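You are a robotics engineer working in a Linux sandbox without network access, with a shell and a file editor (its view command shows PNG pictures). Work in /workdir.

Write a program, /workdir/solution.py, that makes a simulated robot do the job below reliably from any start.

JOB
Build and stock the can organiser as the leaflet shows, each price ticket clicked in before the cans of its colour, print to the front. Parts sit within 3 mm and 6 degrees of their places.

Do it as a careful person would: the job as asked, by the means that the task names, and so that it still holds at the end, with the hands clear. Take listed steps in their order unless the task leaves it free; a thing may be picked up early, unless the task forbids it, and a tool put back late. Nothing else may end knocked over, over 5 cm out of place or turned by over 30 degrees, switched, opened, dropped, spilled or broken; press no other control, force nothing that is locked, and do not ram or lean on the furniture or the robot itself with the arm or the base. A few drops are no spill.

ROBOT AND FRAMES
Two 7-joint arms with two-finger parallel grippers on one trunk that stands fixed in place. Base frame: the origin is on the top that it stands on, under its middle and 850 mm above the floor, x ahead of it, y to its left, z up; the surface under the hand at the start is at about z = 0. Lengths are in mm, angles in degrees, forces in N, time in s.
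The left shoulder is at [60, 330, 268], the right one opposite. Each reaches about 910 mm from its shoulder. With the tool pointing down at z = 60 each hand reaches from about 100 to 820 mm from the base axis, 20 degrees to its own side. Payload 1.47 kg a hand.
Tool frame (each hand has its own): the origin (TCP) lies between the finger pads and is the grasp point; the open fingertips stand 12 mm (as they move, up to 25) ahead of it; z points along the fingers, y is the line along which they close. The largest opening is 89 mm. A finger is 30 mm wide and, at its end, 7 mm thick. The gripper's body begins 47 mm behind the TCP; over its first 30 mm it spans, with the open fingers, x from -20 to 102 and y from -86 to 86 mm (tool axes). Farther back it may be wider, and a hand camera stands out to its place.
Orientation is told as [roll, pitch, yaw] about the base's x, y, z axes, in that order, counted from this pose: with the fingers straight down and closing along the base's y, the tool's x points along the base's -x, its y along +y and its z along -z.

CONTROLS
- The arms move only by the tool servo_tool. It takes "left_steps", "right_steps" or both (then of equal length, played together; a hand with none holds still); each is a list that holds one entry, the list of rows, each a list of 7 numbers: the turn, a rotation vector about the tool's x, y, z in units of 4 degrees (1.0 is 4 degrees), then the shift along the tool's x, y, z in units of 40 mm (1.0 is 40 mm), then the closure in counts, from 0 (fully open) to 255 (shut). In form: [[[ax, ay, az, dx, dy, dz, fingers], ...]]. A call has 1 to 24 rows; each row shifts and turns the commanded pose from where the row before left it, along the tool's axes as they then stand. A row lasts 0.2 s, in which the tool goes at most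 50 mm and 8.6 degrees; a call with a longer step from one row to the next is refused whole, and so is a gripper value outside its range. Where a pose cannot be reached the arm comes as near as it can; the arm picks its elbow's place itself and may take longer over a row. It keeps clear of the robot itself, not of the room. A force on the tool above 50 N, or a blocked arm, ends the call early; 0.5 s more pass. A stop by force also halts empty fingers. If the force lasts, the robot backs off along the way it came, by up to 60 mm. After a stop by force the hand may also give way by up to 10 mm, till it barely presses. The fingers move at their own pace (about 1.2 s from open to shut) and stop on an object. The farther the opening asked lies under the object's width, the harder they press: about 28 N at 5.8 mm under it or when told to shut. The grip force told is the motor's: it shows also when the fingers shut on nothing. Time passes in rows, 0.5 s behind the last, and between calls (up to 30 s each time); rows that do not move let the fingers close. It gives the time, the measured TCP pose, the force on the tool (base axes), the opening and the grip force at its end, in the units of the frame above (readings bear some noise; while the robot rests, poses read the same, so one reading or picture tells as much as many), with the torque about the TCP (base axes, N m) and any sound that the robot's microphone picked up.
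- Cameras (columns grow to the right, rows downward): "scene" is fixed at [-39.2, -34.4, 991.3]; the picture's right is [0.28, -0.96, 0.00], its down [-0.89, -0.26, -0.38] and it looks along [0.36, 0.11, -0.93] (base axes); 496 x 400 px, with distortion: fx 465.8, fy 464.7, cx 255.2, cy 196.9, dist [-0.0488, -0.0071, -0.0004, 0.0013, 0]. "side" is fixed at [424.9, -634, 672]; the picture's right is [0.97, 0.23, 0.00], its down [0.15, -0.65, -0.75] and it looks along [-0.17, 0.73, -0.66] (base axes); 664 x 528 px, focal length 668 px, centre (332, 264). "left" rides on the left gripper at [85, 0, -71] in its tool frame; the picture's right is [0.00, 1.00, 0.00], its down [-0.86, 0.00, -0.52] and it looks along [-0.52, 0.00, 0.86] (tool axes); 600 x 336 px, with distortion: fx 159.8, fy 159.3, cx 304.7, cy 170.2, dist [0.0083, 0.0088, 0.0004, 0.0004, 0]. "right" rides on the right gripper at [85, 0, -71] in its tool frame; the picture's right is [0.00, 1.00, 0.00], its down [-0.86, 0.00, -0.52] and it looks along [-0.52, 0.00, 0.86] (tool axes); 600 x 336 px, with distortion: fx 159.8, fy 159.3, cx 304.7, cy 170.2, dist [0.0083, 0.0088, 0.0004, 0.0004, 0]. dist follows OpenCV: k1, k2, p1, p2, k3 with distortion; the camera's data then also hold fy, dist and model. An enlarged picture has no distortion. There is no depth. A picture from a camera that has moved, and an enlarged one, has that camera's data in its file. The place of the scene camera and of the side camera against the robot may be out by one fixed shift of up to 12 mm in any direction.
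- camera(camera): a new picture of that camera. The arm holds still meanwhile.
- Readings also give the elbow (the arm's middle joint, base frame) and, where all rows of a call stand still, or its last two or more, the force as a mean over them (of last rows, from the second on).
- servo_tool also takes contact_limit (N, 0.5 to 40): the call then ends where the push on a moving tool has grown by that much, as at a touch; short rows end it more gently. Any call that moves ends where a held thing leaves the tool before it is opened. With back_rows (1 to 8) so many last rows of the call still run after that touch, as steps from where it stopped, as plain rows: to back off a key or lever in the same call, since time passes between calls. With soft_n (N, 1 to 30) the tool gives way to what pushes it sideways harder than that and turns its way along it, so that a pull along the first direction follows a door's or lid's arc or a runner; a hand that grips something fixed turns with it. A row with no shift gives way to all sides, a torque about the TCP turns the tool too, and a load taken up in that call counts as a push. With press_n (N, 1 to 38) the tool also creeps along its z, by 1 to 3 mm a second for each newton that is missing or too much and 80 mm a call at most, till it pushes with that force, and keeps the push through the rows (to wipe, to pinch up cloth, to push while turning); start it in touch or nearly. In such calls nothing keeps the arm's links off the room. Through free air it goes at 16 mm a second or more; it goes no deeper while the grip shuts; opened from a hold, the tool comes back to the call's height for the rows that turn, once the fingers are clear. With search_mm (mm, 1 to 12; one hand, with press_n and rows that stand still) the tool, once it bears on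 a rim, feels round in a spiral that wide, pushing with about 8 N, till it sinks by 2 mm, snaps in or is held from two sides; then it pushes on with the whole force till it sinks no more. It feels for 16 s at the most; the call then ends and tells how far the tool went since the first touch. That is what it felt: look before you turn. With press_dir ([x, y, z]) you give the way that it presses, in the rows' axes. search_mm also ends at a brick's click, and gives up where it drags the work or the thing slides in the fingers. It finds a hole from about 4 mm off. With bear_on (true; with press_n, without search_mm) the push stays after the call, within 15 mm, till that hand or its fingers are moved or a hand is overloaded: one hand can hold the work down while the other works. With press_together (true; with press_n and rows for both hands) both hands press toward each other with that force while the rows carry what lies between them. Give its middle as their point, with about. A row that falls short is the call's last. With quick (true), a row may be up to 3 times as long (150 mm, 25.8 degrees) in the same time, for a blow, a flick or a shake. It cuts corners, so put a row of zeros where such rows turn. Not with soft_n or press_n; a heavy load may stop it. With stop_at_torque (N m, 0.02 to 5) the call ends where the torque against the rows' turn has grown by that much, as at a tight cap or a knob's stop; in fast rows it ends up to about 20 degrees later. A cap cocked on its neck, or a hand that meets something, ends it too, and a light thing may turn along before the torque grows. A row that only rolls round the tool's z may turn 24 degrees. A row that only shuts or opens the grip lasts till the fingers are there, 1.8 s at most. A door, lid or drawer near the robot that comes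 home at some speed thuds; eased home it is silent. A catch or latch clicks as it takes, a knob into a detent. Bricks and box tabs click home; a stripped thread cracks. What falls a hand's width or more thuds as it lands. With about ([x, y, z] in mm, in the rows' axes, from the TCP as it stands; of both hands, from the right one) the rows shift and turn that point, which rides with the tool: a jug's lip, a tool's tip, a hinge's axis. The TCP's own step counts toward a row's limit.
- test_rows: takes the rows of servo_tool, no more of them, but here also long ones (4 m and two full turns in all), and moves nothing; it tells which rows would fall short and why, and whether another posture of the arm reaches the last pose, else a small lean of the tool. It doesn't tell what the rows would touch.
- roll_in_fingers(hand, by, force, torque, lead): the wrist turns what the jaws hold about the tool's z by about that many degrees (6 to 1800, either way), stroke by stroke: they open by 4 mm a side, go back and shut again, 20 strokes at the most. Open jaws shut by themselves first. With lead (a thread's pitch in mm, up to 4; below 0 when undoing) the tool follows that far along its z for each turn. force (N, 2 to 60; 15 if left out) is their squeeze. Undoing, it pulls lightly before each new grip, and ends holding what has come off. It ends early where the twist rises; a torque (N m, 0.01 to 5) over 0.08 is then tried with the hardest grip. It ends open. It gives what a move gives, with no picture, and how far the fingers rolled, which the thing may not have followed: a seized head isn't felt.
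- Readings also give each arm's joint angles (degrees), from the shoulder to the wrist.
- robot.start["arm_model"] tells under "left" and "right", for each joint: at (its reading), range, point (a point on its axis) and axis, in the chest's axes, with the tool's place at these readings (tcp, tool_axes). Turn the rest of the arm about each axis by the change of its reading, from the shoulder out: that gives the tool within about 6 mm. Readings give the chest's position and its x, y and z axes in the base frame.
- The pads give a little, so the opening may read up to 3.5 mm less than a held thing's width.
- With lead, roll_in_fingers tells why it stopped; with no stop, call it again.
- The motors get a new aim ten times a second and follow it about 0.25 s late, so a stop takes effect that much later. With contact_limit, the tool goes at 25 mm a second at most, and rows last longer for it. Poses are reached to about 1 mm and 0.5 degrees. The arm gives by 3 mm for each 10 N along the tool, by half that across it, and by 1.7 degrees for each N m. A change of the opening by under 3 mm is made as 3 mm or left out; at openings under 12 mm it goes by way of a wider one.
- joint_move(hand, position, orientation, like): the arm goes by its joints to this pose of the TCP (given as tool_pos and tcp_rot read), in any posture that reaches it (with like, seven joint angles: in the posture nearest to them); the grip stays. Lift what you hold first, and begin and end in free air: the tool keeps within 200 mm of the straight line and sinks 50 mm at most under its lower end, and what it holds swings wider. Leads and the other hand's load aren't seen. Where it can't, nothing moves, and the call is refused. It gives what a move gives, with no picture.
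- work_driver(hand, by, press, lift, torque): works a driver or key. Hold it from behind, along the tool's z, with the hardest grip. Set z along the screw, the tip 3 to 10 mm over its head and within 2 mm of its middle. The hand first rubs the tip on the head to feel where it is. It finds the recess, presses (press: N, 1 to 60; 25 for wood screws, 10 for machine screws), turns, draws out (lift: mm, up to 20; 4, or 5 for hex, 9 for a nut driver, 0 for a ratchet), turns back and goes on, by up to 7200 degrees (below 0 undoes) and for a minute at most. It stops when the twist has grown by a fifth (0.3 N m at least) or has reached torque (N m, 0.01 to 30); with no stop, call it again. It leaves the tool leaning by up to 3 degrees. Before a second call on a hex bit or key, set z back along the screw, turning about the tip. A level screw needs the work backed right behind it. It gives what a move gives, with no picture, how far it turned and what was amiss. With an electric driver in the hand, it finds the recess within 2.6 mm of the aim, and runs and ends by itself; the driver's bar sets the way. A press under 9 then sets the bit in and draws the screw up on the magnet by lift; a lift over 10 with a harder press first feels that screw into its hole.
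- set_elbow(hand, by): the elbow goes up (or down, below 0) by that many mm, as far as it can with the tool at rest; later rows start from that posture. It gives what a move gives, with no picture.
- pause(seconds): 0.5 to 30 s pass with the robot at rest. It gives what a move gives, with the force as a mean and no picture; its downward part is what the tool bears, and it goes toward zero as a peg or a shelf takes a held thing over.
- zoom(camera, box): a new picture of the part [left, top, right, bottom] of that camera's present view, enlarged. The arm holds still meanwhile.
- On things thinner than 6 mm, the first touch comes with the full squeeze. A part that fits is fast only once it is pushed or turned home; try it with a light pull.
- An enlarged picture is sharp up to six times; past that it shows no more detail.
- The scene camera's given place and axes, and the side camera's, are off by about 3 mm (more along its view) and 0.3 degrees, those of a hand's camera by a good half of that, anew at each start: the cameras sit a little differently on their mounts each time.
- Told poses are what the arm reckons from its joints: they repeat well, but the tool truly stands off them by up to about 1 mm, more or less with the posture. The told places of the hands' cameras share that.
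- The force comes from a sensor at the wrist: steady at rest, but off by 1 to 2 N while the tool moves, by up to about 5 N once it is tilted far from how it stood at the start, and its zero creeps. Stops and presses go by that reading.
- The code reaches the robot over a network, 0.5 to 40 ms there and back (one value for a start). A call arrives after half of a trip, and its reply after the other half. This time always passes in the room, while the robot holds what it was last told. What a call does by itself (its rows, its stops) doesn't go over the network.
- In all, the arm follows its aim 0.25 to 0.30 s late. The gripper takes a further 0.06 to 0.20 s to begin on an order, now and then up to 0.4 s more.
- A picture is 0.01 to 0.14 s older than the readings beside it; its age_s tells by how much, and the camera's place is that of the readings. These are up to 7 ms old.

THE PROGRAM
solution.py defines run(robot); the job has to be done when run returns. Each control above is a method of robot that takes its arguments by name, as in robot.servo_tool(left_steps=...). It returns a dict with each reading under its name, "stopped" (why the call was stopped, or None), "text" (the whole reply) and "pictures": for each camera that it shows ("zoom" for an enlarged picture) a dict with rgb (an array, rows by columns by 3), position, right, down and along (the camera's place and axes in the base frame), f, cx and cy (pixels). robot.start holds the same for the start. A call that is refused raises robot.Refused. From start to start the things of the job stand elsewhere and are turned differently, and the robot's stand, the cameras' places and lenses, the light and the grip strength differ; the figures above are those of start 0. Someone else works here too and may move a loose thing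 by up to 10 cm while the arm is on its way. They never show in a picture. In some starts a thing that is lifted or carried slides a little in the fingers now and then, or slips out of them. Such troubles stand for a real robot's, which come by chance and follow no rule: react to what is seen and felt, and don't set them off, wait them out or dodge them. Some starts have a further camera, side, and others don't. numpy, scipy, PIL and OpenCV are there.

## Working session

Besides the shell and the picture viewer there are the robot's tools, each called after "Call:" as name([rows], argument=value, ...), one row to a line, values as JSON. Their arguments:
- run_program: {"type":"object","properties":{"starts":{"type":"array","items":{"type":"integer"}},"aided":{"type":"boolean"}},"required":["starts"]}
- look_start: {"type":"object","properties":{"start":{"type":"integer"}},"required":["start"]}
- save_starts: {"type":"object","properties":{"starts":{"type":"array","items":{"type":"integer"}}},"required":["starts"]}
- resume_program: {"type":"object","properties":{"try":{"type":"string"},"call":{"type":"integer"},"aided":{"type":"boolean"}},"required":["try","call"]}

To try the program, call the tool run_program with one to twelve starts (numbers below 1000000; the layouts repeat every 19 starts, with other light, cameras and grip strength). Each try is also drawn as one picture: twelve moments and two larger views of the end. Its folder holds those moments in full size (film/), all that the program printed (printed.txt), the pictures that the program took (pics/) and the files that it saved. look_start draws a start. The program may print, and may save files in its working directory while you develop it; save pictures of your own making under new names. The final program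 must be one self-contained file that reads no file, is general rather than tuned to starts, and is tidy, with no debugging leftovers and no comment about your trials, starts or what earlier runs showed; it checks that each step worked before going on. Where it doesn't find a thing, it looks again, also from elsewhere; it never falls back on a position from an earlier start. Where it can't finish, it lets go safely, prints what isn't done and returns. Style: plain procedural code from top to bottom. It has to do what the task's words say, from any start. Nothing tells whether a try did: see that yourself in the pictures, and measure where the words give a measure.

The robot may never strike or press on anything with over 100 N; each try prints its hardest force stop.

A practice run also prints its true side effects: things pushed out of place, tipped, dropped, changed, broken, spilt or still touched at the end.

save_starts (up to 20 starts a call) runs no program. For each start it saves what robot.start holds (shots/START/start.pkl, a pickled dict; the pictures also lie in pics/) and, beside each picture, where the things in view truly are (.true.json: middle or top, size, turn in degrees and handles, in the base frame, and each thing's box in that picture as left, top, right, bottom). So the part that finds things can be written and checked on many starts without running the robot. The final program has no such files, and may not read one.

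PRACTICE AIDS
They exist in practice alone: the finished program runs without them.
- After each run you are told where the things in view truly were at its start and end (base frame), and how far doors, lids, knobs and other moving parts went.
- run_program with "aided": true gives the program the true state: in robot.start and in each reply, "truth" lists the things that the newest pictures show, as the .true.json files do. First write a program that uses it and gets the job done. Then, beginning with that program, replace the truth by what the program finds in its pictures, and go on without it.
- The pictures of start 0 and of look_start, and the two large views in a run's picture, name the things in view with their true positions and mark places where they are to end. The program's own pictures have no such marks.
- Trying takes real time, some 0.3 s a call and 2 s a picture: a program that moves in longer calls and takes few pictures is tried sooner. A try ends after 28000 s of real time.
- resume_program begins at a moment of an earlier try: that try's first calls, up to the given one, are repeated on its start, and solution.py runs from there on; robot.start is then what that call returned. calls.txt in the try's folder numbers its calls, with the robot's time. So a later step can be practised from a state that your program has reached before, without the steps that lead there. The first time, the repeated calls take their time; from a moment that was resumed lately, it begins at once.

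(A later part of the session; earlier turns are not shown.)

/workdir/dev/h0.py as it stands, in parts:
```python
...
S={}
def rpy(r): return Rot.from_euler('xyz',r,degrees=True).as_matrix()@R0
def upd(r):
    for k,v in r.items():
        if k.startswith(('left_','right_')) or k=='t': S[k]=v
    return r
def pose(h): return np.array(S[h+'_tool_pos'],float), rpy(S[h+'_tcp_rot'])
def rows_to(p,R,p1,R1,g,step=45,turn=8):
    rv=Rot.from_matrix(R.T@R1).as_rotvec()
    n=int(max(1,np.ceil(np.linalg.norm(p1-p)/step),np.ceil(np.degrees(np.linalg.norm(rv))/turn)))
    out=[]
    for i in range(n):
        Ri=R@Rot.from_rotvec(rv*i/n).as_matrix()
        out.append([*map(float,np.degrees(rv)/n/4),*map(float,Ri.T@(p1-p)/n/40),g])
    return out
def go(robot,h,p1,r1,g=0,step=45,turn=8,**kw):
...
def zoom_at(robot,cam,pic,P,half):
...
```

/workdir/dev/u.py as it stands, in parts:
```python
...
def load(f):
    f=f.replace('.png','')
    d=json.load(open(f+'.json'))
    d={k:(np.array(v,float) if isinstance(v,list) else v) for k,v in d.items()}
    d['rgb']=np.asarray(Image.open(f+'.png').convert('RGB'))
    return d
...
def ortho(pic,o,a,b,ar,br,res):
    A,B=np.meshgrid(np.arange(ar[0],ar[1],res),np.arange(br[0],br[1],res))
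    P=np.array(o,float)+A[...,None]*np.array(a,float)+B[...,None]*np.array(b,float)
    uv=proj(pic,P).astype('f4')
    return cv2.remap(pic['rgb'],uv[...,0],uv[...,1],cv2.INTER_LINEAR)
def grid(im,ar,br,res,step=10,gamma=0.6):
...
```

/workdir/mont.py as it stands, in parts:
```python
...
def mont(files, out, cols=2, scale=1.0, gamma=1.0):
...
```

View /workdir/v/a.png

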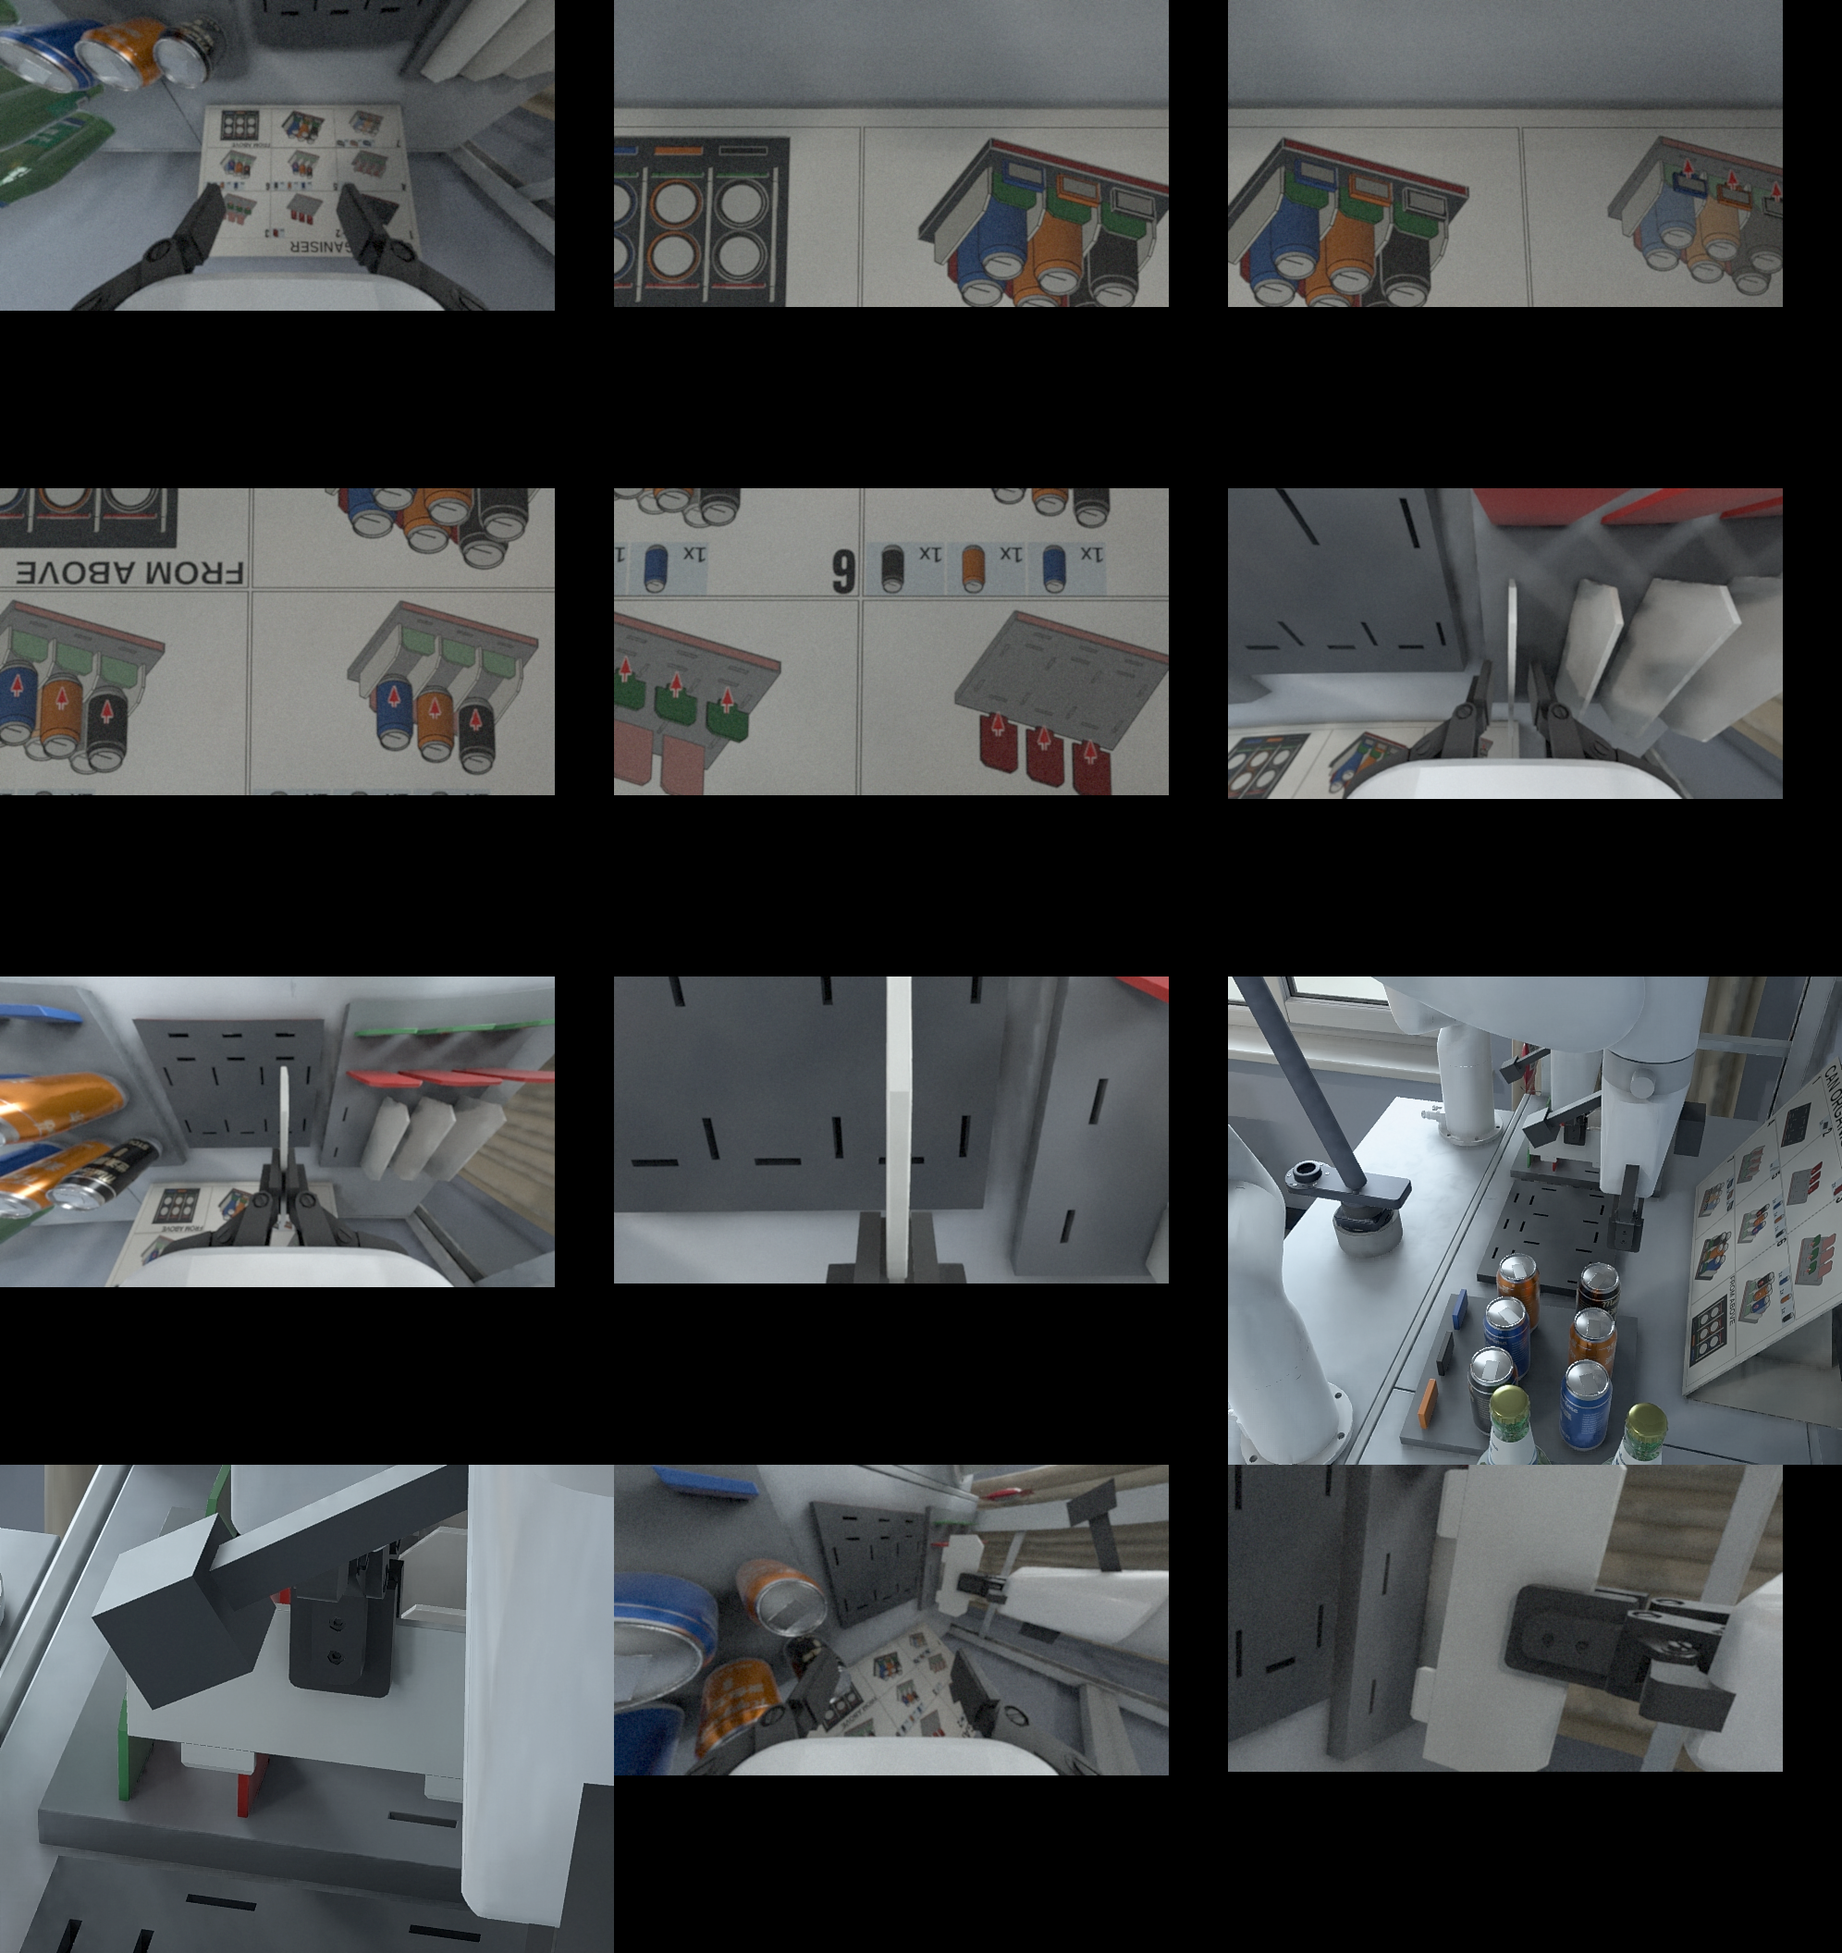

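```bash
cd /workdir; python3 - <<'EOF'
import sys; sys.path[:0]=['dev','.']
from u import *; from mont import mont
P='runs/005_start0/pics/'
ims=[]
for n in ('023','026'):
    pic=load(P+n+'_zoom'); ar=(-80,80); br=(-10,75)
    ims.append(grid(ortho(pic,[299.2,117.5,170],[1,0,0],[0,0,-1],ar,br,0.25),ar,br,0.25))
a=load(P+'003_zoom')['rgb'][130:332,0:230]
ims.append(cv2.resize((255*(a/255.)**.6).astype('u1'),None,fx=2.7,fy=2.7,interpolation=cv2.INTER_CUBIC)[:340])
ims.append(cv2.resize((255*(a/255.)**.6).astype('u1'),None,fx=2.7,fy=2.7,interpolation=cv2.INTER_CUBIC)[205:])
mont(ims,'v/a.png',2)
EOF
```

```text
(no output)
```

View /workdir/v/a.png

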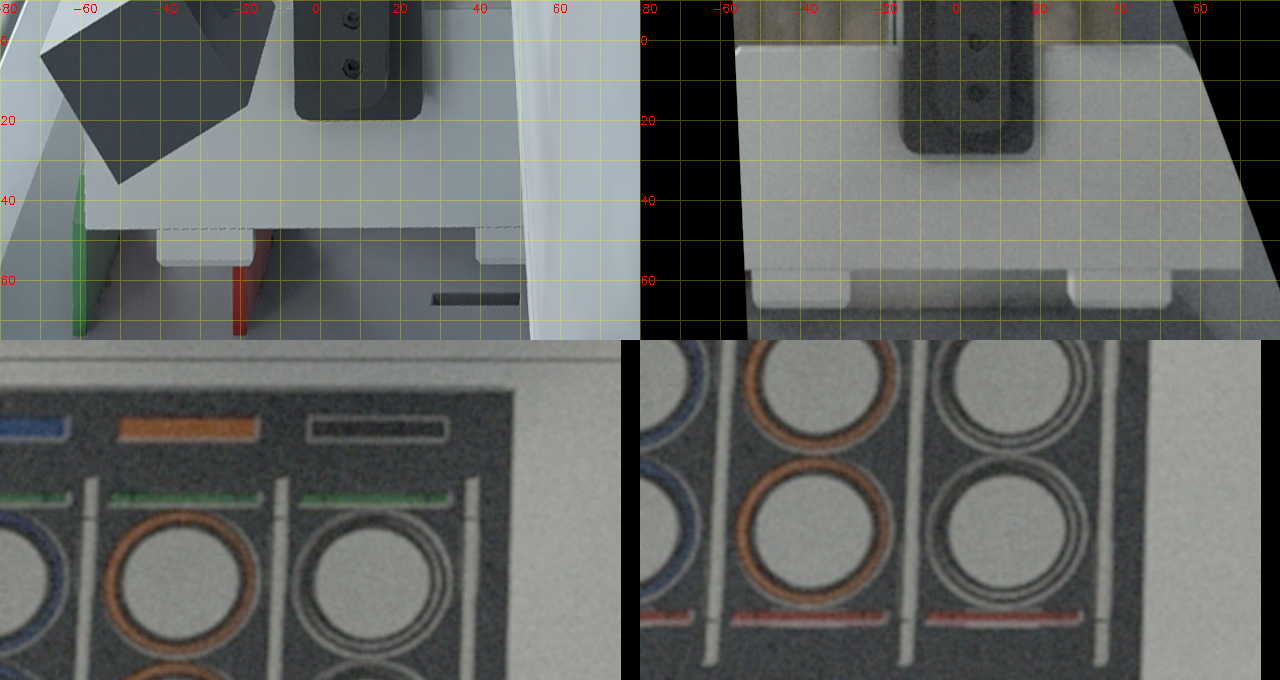

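```bash
cd /workdir; cat dev/h0.py > solution.py; cat >> solution.py <<'EOF'
def run(robot):
    upd(robot.start)
    go(robot,'right',[400,-150,260],[0,0,0])
    go(robot,'left',[355,223,150],[0,0,0],170)
    c=np.zeros(3); p0=pose('left')[0]
    def st(rows,g=170,**kw):
        nonlocal c
        r=upd(robot.servo_tool(left_steps=[[[0,0,0,*(np.array(d)*[-1,1,-1]/40),g] for d in rows]],**kw)); c=c+np.sum(rows,0)
        print(rows[0],len(rows),kw,'err',np.round(pose('left')[0]-p0-c,2),S['left_tcp_rot'],S['t'],S['left_contact_force'],r['stopped'])
        return r
    for i in range(5): st([[0,0.2,0]])
    for i in range(2): st([[0,0,0]])
    for i in range(3): st([[0,0.02,0]])
    for i in range(3): st([[0,0,-10]]); st([[0,0,10]])
    for i in range(3): st([[0,0,-3]],contact_limit=5)
    for i in range(3): st([[0,0,-2],[0,0,0],[0,0,0]])
    for i in range(3): st([[0,0,-1]],soft_n=2)
    for i in range(3): st([[0,1,0]])
    for i in range(3): st([[0,-1,0]])
    go(robot,'left',[355,223,72],[0,0,0],170)
    r=upd(robot.servo_tool(left_steps=[[[0,0,0,0,0,0,255]]])); print(pose('left')[0])
    go(robot,'left',[355,223,150],[0,0,0],255)
    go(robot,'left',[294.3,90.1,150],[0,0,0.6],255)
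    go(robot,'left',[294.3,90.1,90],[0,0,0.6],255)
    for i in range(12):
        r=st([[0,0,-1.5]],255); print('   ',S['left_tool_pos'],S['left_wrist_torque'],[k for k in r if not k.startswith(('left','right'))], r.get('sound'))
        if abs(S['left_contact_force'][2])>35: break
    print(r['text'])
    r=upd(robot.servo_tool(left_steps=[[[0,0,0,0,0,0,170]]]))
    go(robot,'left',[294.3,90.1,150],[0,0,0.6],170)
EOF
```

```text
(no output)
```

Call:
run_program(starts=[0])

```text
start 0: the program ran to its end; ended at 45 s after 52 calls; force stops 0; side effects: none; picture: runs/006_start0/film.png
truly, at the start (base frame, mm): organiser base middle [287.0, 57.0, 9.0], turned -89.0 degrees; lane divider middle [355.0, 391.0, 39.0], turned 0.0 degrees; lane divider middle [355.0, 335.0, 39.0], turned 0.0 degrees; lane divider middle [355.0, 279.0, 39.0], turned 0.0 degrees; lane divider middle [355.0, 223.0, 39.0], turned 0.0 degrees; low stop middle [205.0, 379.0, 31.0], turned -90.0 degrees; low stop middle [205.0, 307.0, 31.0], turned -90.0 degrees; low stop middle [205.0, 235.0, 31.0], turned -90.0 degrees; tall stop middle [250.0, 379.0, 49.0], turned -90.0 degrees; tall stop middle [250.0, 307.0, 49.0], turned -90.0 degrees; tall stop middle [250.0, 235.0, 49.0], turned -90.0 degrees; stout can middle [285.0, -274.0, 72.0], turned 4.0 degrees; stout can middle [375.0, -124.0, 72.0], turned -21.0 degrees; pale ale can middle [276.0, -130.0, 72.0], turned 29.0 degrees; pale ale can middle [380.0, -196.0, 72.0], turned 4.0 degrees; pilsner can middle [280.0, -202.0, 72.0], turned 54.0 degrees
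truly, at the end (base frame, mm): organiser base middle [287.0, 57.0, 9.0], turned -89.0 degrees; lane divider middle [355.0, 391.0, 39.0], turned 0.0 degrees; lane divider middle [355.0, 335.0, 39.0], turned 0.0 degrees; lane divider middle [355.0, 279.0, 39.0], turned 0.0 degrees; lane divider middle [295.0, 52.0, 20.0], turned 0.0 degrees; low stop middle [205.0, 379.0, 31.0], turned -90.0 degrees; low stop middle [205.0, 307.0, 31.0], turned -90.0 degrees; low stop middle [205.0, 235.0, 31.0], turned -90.0 degrees; tall stop middle [250.0, 379.0, 49.0], turned -90.0 degrees; tall stop middle [250.0, 307.0, 49.0], turned -90.0 degrees; tall stop middle [250.0, 235.0, 49.0], turned -90.0 degrees; stout can middle [285.0, -274.0, 72.0], turned 4.0 degrees; stout can middle [375.0, -124.0, 72.0], turned -21.0 degrees; pale ale can middle [276.0, -130.0, 72.0], turned 29.0 degrees; pale ale can middle [380.0, -196.0, 72.0], turned 4.0 degrees; pilsner can middle [280.0, -202.0, 72.0], turned 54.0 degrees
13, 0.01] ['stopped', 'text', 't', 'chest position', 'chest axes', 'pictures'] None
[0, 0, -1.5] 1 {} err [ -59.9  -135.36  -38.3 ] [0.0, 0.1, 0.6] 38.3 [-0.9, 1.3, 7.7] None
    [294.5, 88.1, 84.4] [0.01, 0.36, -0.02] ['stopped', 'text', 't', 'chest position', 'chest axes', 'pictures'] None
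[0, 0, -1.5] 1 {} err [ -59.8  -135.66  -36.8 ] [-0.1, 0.0, 0.6] 39.1 [0.9, 1.3, 7.1] None
    [294.6, 87.8, 84.4] [0.01, -0.19, 0.04] ['stopped', 'text', 't', 'chest position', 'chest axes', 'pictures'] None
[0, 0, -1.5] 1 {} err [ -59.4  -135.66  -35.4 ] [-0.2, -0.1, 0.6] 39.8 [-2.2, 3.1, 13.8] None
    [295.0, 87.8, 84.3] [0.12, -0.12, -0.01] ['stopped', 'text', 't', 'chest position', 'chest axes', 'pictures'] None
[0, 0, -1.5] 1 {} err [ -59.4  -135.96  -34.2 ] [-0.1, -0.1, 0.6] 40.5 [-2.5, 2.6, 16.0] None
    [295.0, 87.5, 84.0] [0.02, 0.4, -0.05] ['stopped', 'text', 't', 'chest position', 'chest axes', 'pictures'] None
[0, 0, -1.5] 1 {} err [ -59.3  -136.06  -32.8 ] [-0.1, -0.1, 0.6] 41.3 [-3.0, 3.2, 16.6] None
    [295.1, 87.4, 83.9] [0.07, -0.23, 0.07] ['stopped', 'text', 't', 'chest position', 'chest axes', 'pictures'] None
[0, 0, -1.5] 1 {} err [ -59.3  -136.36  -31.3 ] [0.0, -0.1, 0.6] 42.0 [-4.9, 4.2, 23.1] None
    [295.1, 87.1, 83.9] [0.13, 0.37, -0.02] ['stopped', 'text', 't', 'chest position', 'chest axes', 'pictures'] None
[0, 0, -1.5] 1 {} err [ -59.4  -136.56  -29.7 ] [0.1, -0.1, 0.6] 42.8 [-5.9, 5.0, 25.1] None
    [295.0, 86.9, 84.0] [0.19, 0.21, 0.01] ['stopped', 'text', 't', 'chest position', 'chest axes', 'pictures'] None
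t: 42.8
left_tool_pos: [295.0, 86.9, 84.0]
left_tcp_rot: [0.1, -0.1, 0.6]
left_contact_force: [-5.9, 5.0, 25.1]
left_wrist_torque: [0.19, 0.21, 0.01]
left_finger_gap: 4.1
left_finger_force: 25.7
left_joint angles: [44.2, -9.9, 1.9, 154.7, 0.4, 35.2, -133.7]
left_elbow: [60.1, 328.0, 566.0]
right_tool_pos: [400.2, -150.0, 260.1]
right_tcp_rot: [0.0, 0.0, 0.0]
right_contact_force: [-0.3, 0.1, 0.1]
right_wrist_torque: [-0.01, -0.05, 0.01]
right_finger_gap: 88.7
right_finger_force: 0.0
right_joint angles: [23.9, -17.5, 3.6, 129.5, 1.1, 68.0, -153.1]
right_elbow: [23.9, -342.2, 562.9]
left joints allow a turn about the tool's z of: [40.0, -350.0]
chest position: [0.1, 0.1, 267.9]
chest axes: [[1.0, 0.0, 0.0003], [0.0, 1.0, 0.0001], [-0.0003, -0.0001, 1.0]]
left [294.3, 90.1, 150] [0, 0, 0.6] -> [293.0, 92.5, 137.9] [-0.1, 0.3, 0.5] [44.1, -19.1, 1.3, 152.1, 1.0, 47.1, -134.7] F [-0.2, 0.6, -0.4] gap 29.9 0.0 None t 45.3 real 2.2 []
```

```bash
cd /workdir; R=$(ls -d runs/* | tail -1); cut -c1-200 $R/printed.txt | head -64
```

```text
right [400, -150, 260] [0, 0, 0] -> [399.6, -149.4, 259.9] [0.1, -0.1, -0.1] [24.0, -17.6, 3.6, 129.6, 1.2, 67.9, -153.0] F [0.0, -0.1, -0.1] gap 88.7 0.2 None t 1.2 real 1.6 []
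left [355, 223, 150] [0, 0, 0] -> [354.4, 222.4, 149.7] [0.1, 0.1, 0.1] [32.6, -25.3, -12.6, 154.4, -7.0, 50.8, -154.3] F [-0.1, 0.9, 0.0] gap 29.3 0.2 None t 2.5 real 2.3 []
[0, 0.2, 0] 1 {} err [ 0.3 -0.   0.4] [0.0, 0.0, 0.1] 3.2 [-0.2, 0.6, 0.2] None
[0, 0.2, 0] 1 {} err [0.  0.8 0.8] [0.0, 0.0, 0.1] 4.0 [-0.3, 0.6, -0.1] None
[0, 0.2, 0] 1 {} err [-0.1  0.5  0.7] [0.0, 0.0, 0.1] 4.7 [-0.4, 0.6, 0.0] None
[0, 0.2, 0] 1 {} err [-0.1  0.3  0.7] [0.0, 0.0, 0.1] 5.5 [-0.4, 0.6, 0.1] None
[0, 0.2, 0] 1 {} err [0.8 0.8 0.4] [0.0, 0.0, 0.1] 6.2 [-0.4, 0.4, -0.2] None
[0, 0, 0] 1 {} err [0.8 0.7 0.5] [0.0, 0.0, 0.1] 7.0 [-0.2, 0.4, -0.2] None
[0, 0, 0] 1 {} err [0.8 0.7 0.5] [0.0, 0.0, 0.1] 7.7 [-0.3, 0.4, -0.2] None
[0, 0.02, 0] 1 {} err [0.8  0.68 0.5 ] [0.0, 0.0, 0.1] 8.4 [-0.2, 0.5, -0.2] None
[0, 0.02, 0] 1 {} err [0.8  0.66 0.5 ] [0.0, 0.0, 0.1] 9.2 [-0.2, 0.4, -0.1] None
[0, 0.02, 0] 1 {} err [0.8  0.64 0.5 ] [0.0, 0.0, 0.1] 9.9 [-0.2, 0.5, -0.1] None
[0, 0, -10] 1 {} err [0.4  0.74 0.5 ] [0.0, 0.0, 0.1] 10.7 [-0.2, 0.0, -0.2] None
[0, 0, 10] 1 {} err [0.   0.94 0.7 ] [0.0, 0.0, 0.1] 11.4 [0.2, 0.2, 0.6] None
[0, 0, -10] 1 {} err [0.5  0.84 1.  ] [0.0, 0.0, 0.1] 12.1 [0.0, 0.5, -0.1] None
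[0, 0, 10] 1 {} err [0.4  0.64 0.4 ] [0.0, 0.0, 0.1] 12.9 [0.1, 0.5, -0.2] None
[0, 0, -10] 1 {} err [0.5  0.74 0.8 ] [0.0, 0.0, 0.1] 13.6 [-0.1, 0.7, 0.2] None
[0, 0, 10] 1 {} err [0.   0.84 0.2 ] [0.0, 0.0, 0.1] 14.4 [0.3, 0.6, -0.1] None
[0, 0, -3] 1 {'contact_limit': 5} err [0.8  0.74 0.4 ] [0.0, 0.0, 0.1] 15.1 [0.0, 0.4, -0.2] None
[0, 0, -3] 1 {'contact_limit': 5} err [0.1  0.34 0.5 ] [0.0, 0.0, 0.1] 15.8 [0.0, 0.4, 0.0] None
[0, 0, -3] 1 {'contact_limit': 5} err [0.2  1.14 0.9 ] [0.0, 0.0, 0.1] 16.6 [0.1, 0.3, 0.2] None
[0, 0, -2] 3 {} err [0.6  0.74 0.8 ] [0.0, 0.0, 0.1] 17.7 [0.0, 0.3, -0.1] None
[0, 0, -2] 3 {} err [0.4  0.84 0.5 ] [0.0, 0.0, 0.1] 18.9 [0.0, 0.3, -0.1] None
[0, 0, -2] 3 {} err [0.5  0.84 0.7 ] [0.0, 0.0, 0.1] 20.0 [-0.2, 0.5, 0.1] None
[0, 0, -1] 1 {'soft_n': 2} err [0.4  0.64 0.5 ] [0.0, 0.0, 0.1] 20.8 [-0.1, 0.7, 0.2] None
[0, 0, -1] 1 {'soft_n': 2} err [0.7  0.74 0.2 ] [0.0, 0.0, 0.1] 21.5 [0.0, 0.7, 0.2] None
[0, 0, -1] 1 {'soft_n': 2} err [0.4  0.94 0.5 ] [0.0, 0.0, 0.1] 22.2 [0.3, 0.5, 0.4] None
[0, 1, 0] 1 {} err [0.2  0.94 0.3 ] [0.0, 0.0, 0.1] 23.0 [0.3, 0.7, 0.2] None
[0, 1, 0] 1 {} err [0.7  1.34 0.5 ] [0.0, 0.0, 0.1] 23.7 [0.0, 0.6, 0.0] None
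[0, 1, 0] 1 {} err [0.7  0.14 0.5 ] [0.0, 0.0, 0.1] 24.5 [0.1, 0.7, 0.0] None
[0, -1, 0] 1 {} err [0.7  1.14 0.5 ] [0.0, 0.0, 0.1] 25.2 [0.1, 0.7, 0.0] None
[0, -1, 0] 1 {} err [0.1  0.74 0.2 ] [0.0, 0.0, 0.1] 25.9 [0.2, 0.6, -0.2] None
[0, -1, 0] 1 {} err [0.3  0.74 0.1 ] [0.0, 0.0, 0.1] 26.7 [0.0, 0.4, 0.0] None
left [355, 223, 72] [0, 0, 0] -> [354.9, 223.4, 72.4] [0.0, 0.1, 0.1] [33.7, -12.9, -14.9, 159.7, -6.0, 33.1, -155.7] F [0.0, 0.5, -0.2] gap 29.3 0.1 None t 27.6 real 2.2 []
[354.7 223.4  72.2]
left [355, 223, 150] [0, 0, 0] -> [355.1, 223.0, 150.1] [0.0, 0.1, 0.1] [33.1, -25.3, -13.2, 154.3, -7.2, 50.7, -154.2] F [-0.2, 0.5, -0.3] gap 4.1 25.8 None t 29.9 real 4.4 []
left [294.3, 90.1, 150] [0, 0, 0.6] -> [294.8, 90.4, 149.6] [0.1, -0.3, 0.6] [44.1, -20.1, 1.7, 150.8, 0.4, 49.1, -134.0] F [0.3, 0.6, -0.3] gap 4.1 26.0 None t 32.0 real 6.7 []
left [294.3, 90.1, 90] [0, 0, 0.6] -> [293.5, 89.2, 89.9] [0.0, 0.2, 0.6] [44.2, -11.4, 1.7, 154.8, 0.8, 36.8, -134.2] F [-0.1, 0.5, -0.6] gap 4.1 25.7 None t 33.7 real 5.2 []
[0, 0, -1.5] 1 {} err [ -60.4  -134.56  -41.4 ] [0.0, 0.2, 0.6] 34.5 [-0.1, 0.5, -0.4] None
    [294.0, 88.9, 88.8] [-0.07, -0.02, 0.0] ['stopped', 'text', 't', 'chest position', 'chest axes', 'pictures'] None
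[0, 0, -1.5] 1 {} err [ -60.9  -134.26  -41.1 ] [0.0, 0.2, 0.6] 35.2 [-0.1, 0.3, -0.4] None
    [293.5, 89.2, 87.6] [-0.04, -0.01, 0.0] ['stopped', 'text', 't', 'chest position', 'chest axes', 'pictures'] None
[0, 0, -1.5] 1 {} err [ -60.6  -134.56  -41.4 ] [0.0, 0.2, 0.6] 36.0 [0.1, 0.4, -0.2] None
    [293.8, 88.9, 85.8] [-0.05, 0.02, 0.0] ['stopped', 'text', 't', 'chest position', 'chest axes', 'pictures'] None
[0, 0, -1.5] 1 {} err [ -60.6  -134.46  -41.3 ] [0.0, 0.2, 0.6] 36.7 [0.2, 0.6, -0.2] None
    [293.8, 89.0, 84.4] [-0.08, 0.03, 0.0] ['stopped', 'text', 't', 'chest position', 'chest axes', 'pictures'] None
[0, 0, -1.5] 1 {} err [ -60.6  -134.66  -40.1 ] [-0.1, 0.1, 0.6] 37.6 [0.5, 0.2, 2.0] None
    [293.8, 88.8, 84.1] [-0.05, -0.13, 0.01] ['stopped', 'text', 't', 'chest position', 'chest axes', 'pictures'] None
[0, 0, -1.5] 1 {} err [ -59.9  -135.36  -38.3 ] [0.0, 0.1, 0.6] 38.3 [-0.9, 1.3, 7.7] None
    [294.5, 88.1, 84.4] [0.01, 0.36, -0.02] ['stopped', 'text', 't', 'chest position', 'chest axes', 'pictures'] None
[0, 0, -1.5] 1 {} err [ -59.8  -135.66  -36.8 ] [-0.1, 0.0, 0.6] 39.1 [0.9, 1.3, 7.1] None
    [294.6, 87.8, 84.4] [0.01, -0.19, 0.04] ['stopped', 'text', 't', 'chest position', 'chest axes', 'pictures'] None
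[0, 0, -1.5] 1 {} err [ -59.4  -135.66  -35.4 ] [-0.2, -0.1, 0.6] 39.8 [-2.2, 3.1, 13.8] None
    [295.0, 87.8, 84.3] [0.12, -0.12, -0.01] ['stopped', 'text', 't', 'chest position', 'chest axes', 'pictures'] None
[0, 0, -1.5] 1 {} err [ -59.4  -135.96  -34.2 ] [-0.1, -0.1, 0.6] 40.5 [-2.5, 2.6, 16.0] None
    [295.0, 87.5, 84.0] [0.02, 0.4, -0.05] ['stopped', 'text', 't', 'chest position', 'chest axes', 'pictures'] None
[0, 0, -1.5] 1 {} err [ -59.3  -136.06  -32.8 ] [-0.1, -0.1, 0.6] 41.3 [-3.0, 3.2, 16.6] None
    [295.1, 87.4, 83.9] [0.07, -0.23, 0.07] ['stopped', 'text', 't', 'chest position', 'chest axes', 'pictures'] None
[0, 0, -1.5] 1 {} err [ -59.3  -136.36  -31.3 ] [0.0, -0.1, 0.6] 42.0 [-4.9, 4.2, 23.1] None
    [295.1, 87.1, 83.9] [0.13, 0.37, -0.02] ['stopped', 'text', 't', 'chest position', 'chest axes', 'pictures'] None
[0, 0, -1.5] 1 {} err [ -59.4  -136.56  -29.7 ] [0.1, -0.1, 0.6] 42.8 [-5.9, 5.0, 25.1] None
    [295.0, 86.9, 84.0] [0.19, 0.21, 0.01] ['stopped', 'text', 't', 'chest position', 'chest axes', 'pictures'] None
t: 42.8
left_tool_pos: [295.0, 86.9, 84.0]
```

```bash
cd /workdir; cat > dev/h1.py <<'EOF'
CMD={}
def sync(h): CMD[h]=pose(h)
def mv(robot,h,p1,R1,g,step=45,turn=8,quiet=True,**kw):
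    p,R=CMD[h]; R1=rpy(R1) if np.shape(R1)==(3,) else R1; p1=np.array(p1,float)
    rows=rows_to(p,R,p1,R1,g,step,turn)
    for i in range(0,len(rows),24):
        r=upd(robot.servo_tool(**{h+'_steps':[rows[i:i+24]]},**kw))
        if r['stopped']: print('STOP',r['stopped']); break
    CMD[h]=(p1,R1)
    if not quiet or np.linalg.norm(pose(h)[0]-p1)>1.5: show(h,r,'mv %s'%p1)
    return r
STD=('stopped','text','t','chest position','chest axes','pictures','truth')
def show(h,r,tag=''):
    print(tag,S['t'],S[h+'_tool_pos'],S[h+'_tcp_rot'],'F',S[h+'_contact_force'],'T',S[h+'_wrist_torque'],'gap',S[h+'_finger_gap'],r['stopped'],{k:v for k,v in r.items() if k not in STD and not k.startswith(('left_','right_')) and 'allow' not in k})
def grip(robot,h,g): return upd(robot.servo_tool(**{h+'_steps':[[[0,0,0,0,0,0,g]]]}))
EOF
cat dev/h0.py dev/h1.py > solution.py; cat >> solution.py <<'EOF'
def run(robot):
    upd(robot.start); sync('left'); sync('right')
    mv(robot,'right',[400,-150,260],[0,0,0],0)
    a=np.radians(0.6); B=lambda u,v,z:np.array([287+u*np.cos(a)-v*np.sin(a),57+u*np.sin(a)+v*np.cos(a),z])
    h='left'
    jobs=[([355,223,72],0,(8,33),(0,0),'s'),([355,279,72],0,(8,-33),(0,2),'s'),([355,335,72],0,(8,99),(2,0),'s'),([250,235,85],90,(62,0),(0,0),'s'),([250,307,85],90,(62,66),(1.5,1.5),'s'),([205,235,60],90,(-54,0),(0,0),'s')]
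    for p,yaw,uv,off,mode in jobs:
        print('=====',p,uv,off)
        mv(robot,h,[p[0],p[1],180],[0,0,yaw],190)
        mv(robot,h,[p[0],p[1],p[2]+45],[0,0,yaw],190)
        pic=robot.camera(camera=h)['pictures'][h]; zoom_at(robot,h,pic,[p[0],p[1],p[2]-25],110)
        mv(robot,h,p,[0,0,yaw],190,quiet=False)
        show(h,grip(robot,h,255),'grip')
        mv(robot,h,[p[0],p[1],180],[0,0,yaw],255)
        q=B(uv[0]+off[0],uv[1]+off[1],180)
        mv(robot,h,q,[0,0,yaw+.6],255)
        q[2]=p[2]+12+5
        mv(robot,h,q,[0,0,yaw+.6],255,quiet=False)
        pic=robot.camera(camera=h)['pictures'][h]; zoom_at(robot,h,pic,q-[0,0,50]+CMD[h][1][:,0]*20,130)
        r=upd(robot.servo_tool(left_steps=[[[0,0,0,0,0,0,255]]*2],press_n=12,search_mm=4)); show(h,r,'search')
        for f in (18,25,32,38):
            if 'click' in r['text']: break
            r=upd(robot.servo_tool(left_steps=[[[0,0,0,0,0,0,255]]*5],press_n=f)); show(h,r,'press %d'%f)
        show(h,upd(robot.pause(seconds=0.5)),'pause')
        show(h,grip(robot,h,190),'open')
        sync(h)
        mv(robot,h,[q[0],q[1],180],[0,0,yaw+.6],190,quiet=False); sync(h)
    pic=robot.camera(camera='side')['pictures']['side']; zoom_at(robot,'side',pic,[290,57,30],100)
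EOF
```

```text
(no output)
```

Call:
run_program(starts=[0])

```text
start 0: the program ran to its end; ended at 174 s after 117 calls; force stops 0; side effects: curtains redge was changed; picture: runs/007_start0/film.png
truly, at the start (base frame, mm): organiser base middle [287.0, 57.0, 9.0], turned -89.0 degrees; lane divider middle [355.0, 391.0, 39.0], turned 0.0 degrees; lane divider middle [355.0, 335.0, 39.0], turned 0.0 degrees; lane divider middle [355.0, 279.0, 39.0], turned 0.0 degrees; lane divider middle [355.0, 223.0, 39.0], turned 0.0 degrees; low stop middle [205.0, 379.0, 31.0], turned -90.0 degrees; low stop middle [205.0, 307.0, 31.0], turned -90.0 degrees; low stop middle [205.0, 235.0, 31.0], turned -90.0 degrees; tall stop middle [250.0, 379.0, 49.0], turned -90.0 degrees; tall stop middle [250.0, 307.0, 49.0], turned -90.0 degrees; tall stop middle [250.0, 235.0, 49.0], turned -90.0 degrees; stout can middle [285.0, -274.0, 72.0], turned 4.0 degrees; stout can middle [375.0, -124.0, 72.0], turned -21.0 degrees; pale ale can middle [276.0, -130.0, 72.0], turned 29.0 degrees; pale ale can middle [380.0, -196.0, 72.0], turned 4.0 degrees; pilsner can middle [280.0, -202.0, 72.0], turned 54.0 degrees
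truly, at the end (base frame, mm): organiser base middle [286.0, 58.0, 9.0], turned -89.0 degrees; lane divider middle [354.0, 391.0, 39.0], turned 0.0 degrees; lane divider middle [293.0, 156.0, 41.0], turned 1.0 degrees; lane divider middle [295.0, 24.0, 41.0], turned 1.0 degrees; lane divider middle [293.0, 91.0, 41.0], turned 0.0 degrees; low stop middle [204.0, 379.0, 31.0], turned -90.0 degrees; low stop middle [204.0, 235.0, 31.0], turned -90.0 degrees; tall stop middle [249.0, 379.0, 49.0], turned -90.0 degrees; tall stop middle [347.0, 124.0, 51.0], turned -89.0 degrees; tall stop middle [348.0, 58.0, 51.0], turned -89.0 degrees; stout can middle [285.0, -274.0, 72.0], turned 4.0 degrees; stout can middle [375.0, -124.0, 72.0], turned -21.0 degrees; pale ale can middle [276.0, -130.0, 72.0], turned 29.0 degrees; pale ale can middle [380.0, -196.0, 72.0], turned 4.0 degrees; pilsner can middle [280.0, -202.0, 72.0], turned 54.0 degrees; pilsner can middle [384.0, -268.0, 72.0], turned 29.0 degrees
ft hand out of reach, approached as far as the arm can': 'row 1 (row 1: joint 4 at its end (1 is at the shoulder); short by 0.0 mm and 0.0 degrees)', 'the left forearm leant on something, up to 44 N': '', 'hardest press of base, trunk or arm so far': '55 N', 'stops so far': 4}
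press 32 170.6 [199.4, 245.9, 83.4] [-1.3, 0.3, 92.2] F [0.0, 0.6, 0.0] T [-0.09, -0.01, 0.01] gap 0.0 None {'left hand out of reach, approached as far as the arm can': 'row 1 (row 1: joint 4 at its end (1 is at the shoulder); short by 0.0 mm and 0.0 degrees)', 'the left forearm leant on something, up to 44 N': '', 'hardest press of base, trunk or arm so far': '55 N', 'stops so far': 4}
press 38 171.4 [199.4, 245.9, 83.4] [-1.3, 0.3, 92.2] F [0.0, 0.6, 0.0] T [-0.07, 0.0, 0.0] gap 0.0 None {'left hand out of reach, approached as far as the arm can': 'row 1 (row 1: joint 4 at its end (1 is at the shoulder); short by 0.0 mm and 0.0 degrees)', 'the left forearm leant on something, up to 44 N': '', 'hardest press of base, trunk or arm so far': '55 N', 'stops so far': 4}
pause 172.4 [199.4, 245.9, 83.4] [-1.3, 0.3, 92.2] F [0.0, 0.5, 0.0] T [-0.08, 0.0, 0.01] gap 0.0 None {'the left forearm leant on something, up to 44 N': '', 'hardest press of base, trunk or arm so far': '55 N', 'stops so far': 4}
open 173.4 [199.4, 246.6, 82.7] [-1.2, 0.3, 92.3] F [0.1, 0.6, 0.1] T [-0.09, 0.03, 0.0] gap 22.9 stopped in row 1 (left hand): the arm was blocked (forearm on something outside); the commanded pose is now the measured one {'the left forearm leant on something, up to 53 N': '', 'hardest press of base, trunk or arm so far': '55 N', 'stops so far': 5, 'stopped in row 1 (left hand)': 'the arm was blocked (forearm on something outside); the commanded pose is now the measured one'}
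STOP stopped in row 2 (left hand): the arm was blocked (forearm on something outside); the commanded pose is now the measured one
mv [233.00296085  56.43452366 180.        ] 174.3 [198.4, 246.8, 82.2] [-1.0, 0.3, 92.8] F [0.2, 0.4, 0.4] T [-0.05, 0.03, 0.01] gap 22.9 stopped in row 2 (left hand): the arm was blocked (forearm on something outside); the commanded pose is now the measured one {'the left forearm leant on something, up to 55 N': '', 'hardest press of base, trunk or arm so far': '55 N', 'stops so far': 6, 'stopped in row 2 (left hand)': 'the arm was blocked (forearm on something outside); the commanded pose is now the measured one'}
zoom side 3.32 times; it has an f, cx and cy of its own (528, 664, 3) real 0.9
```

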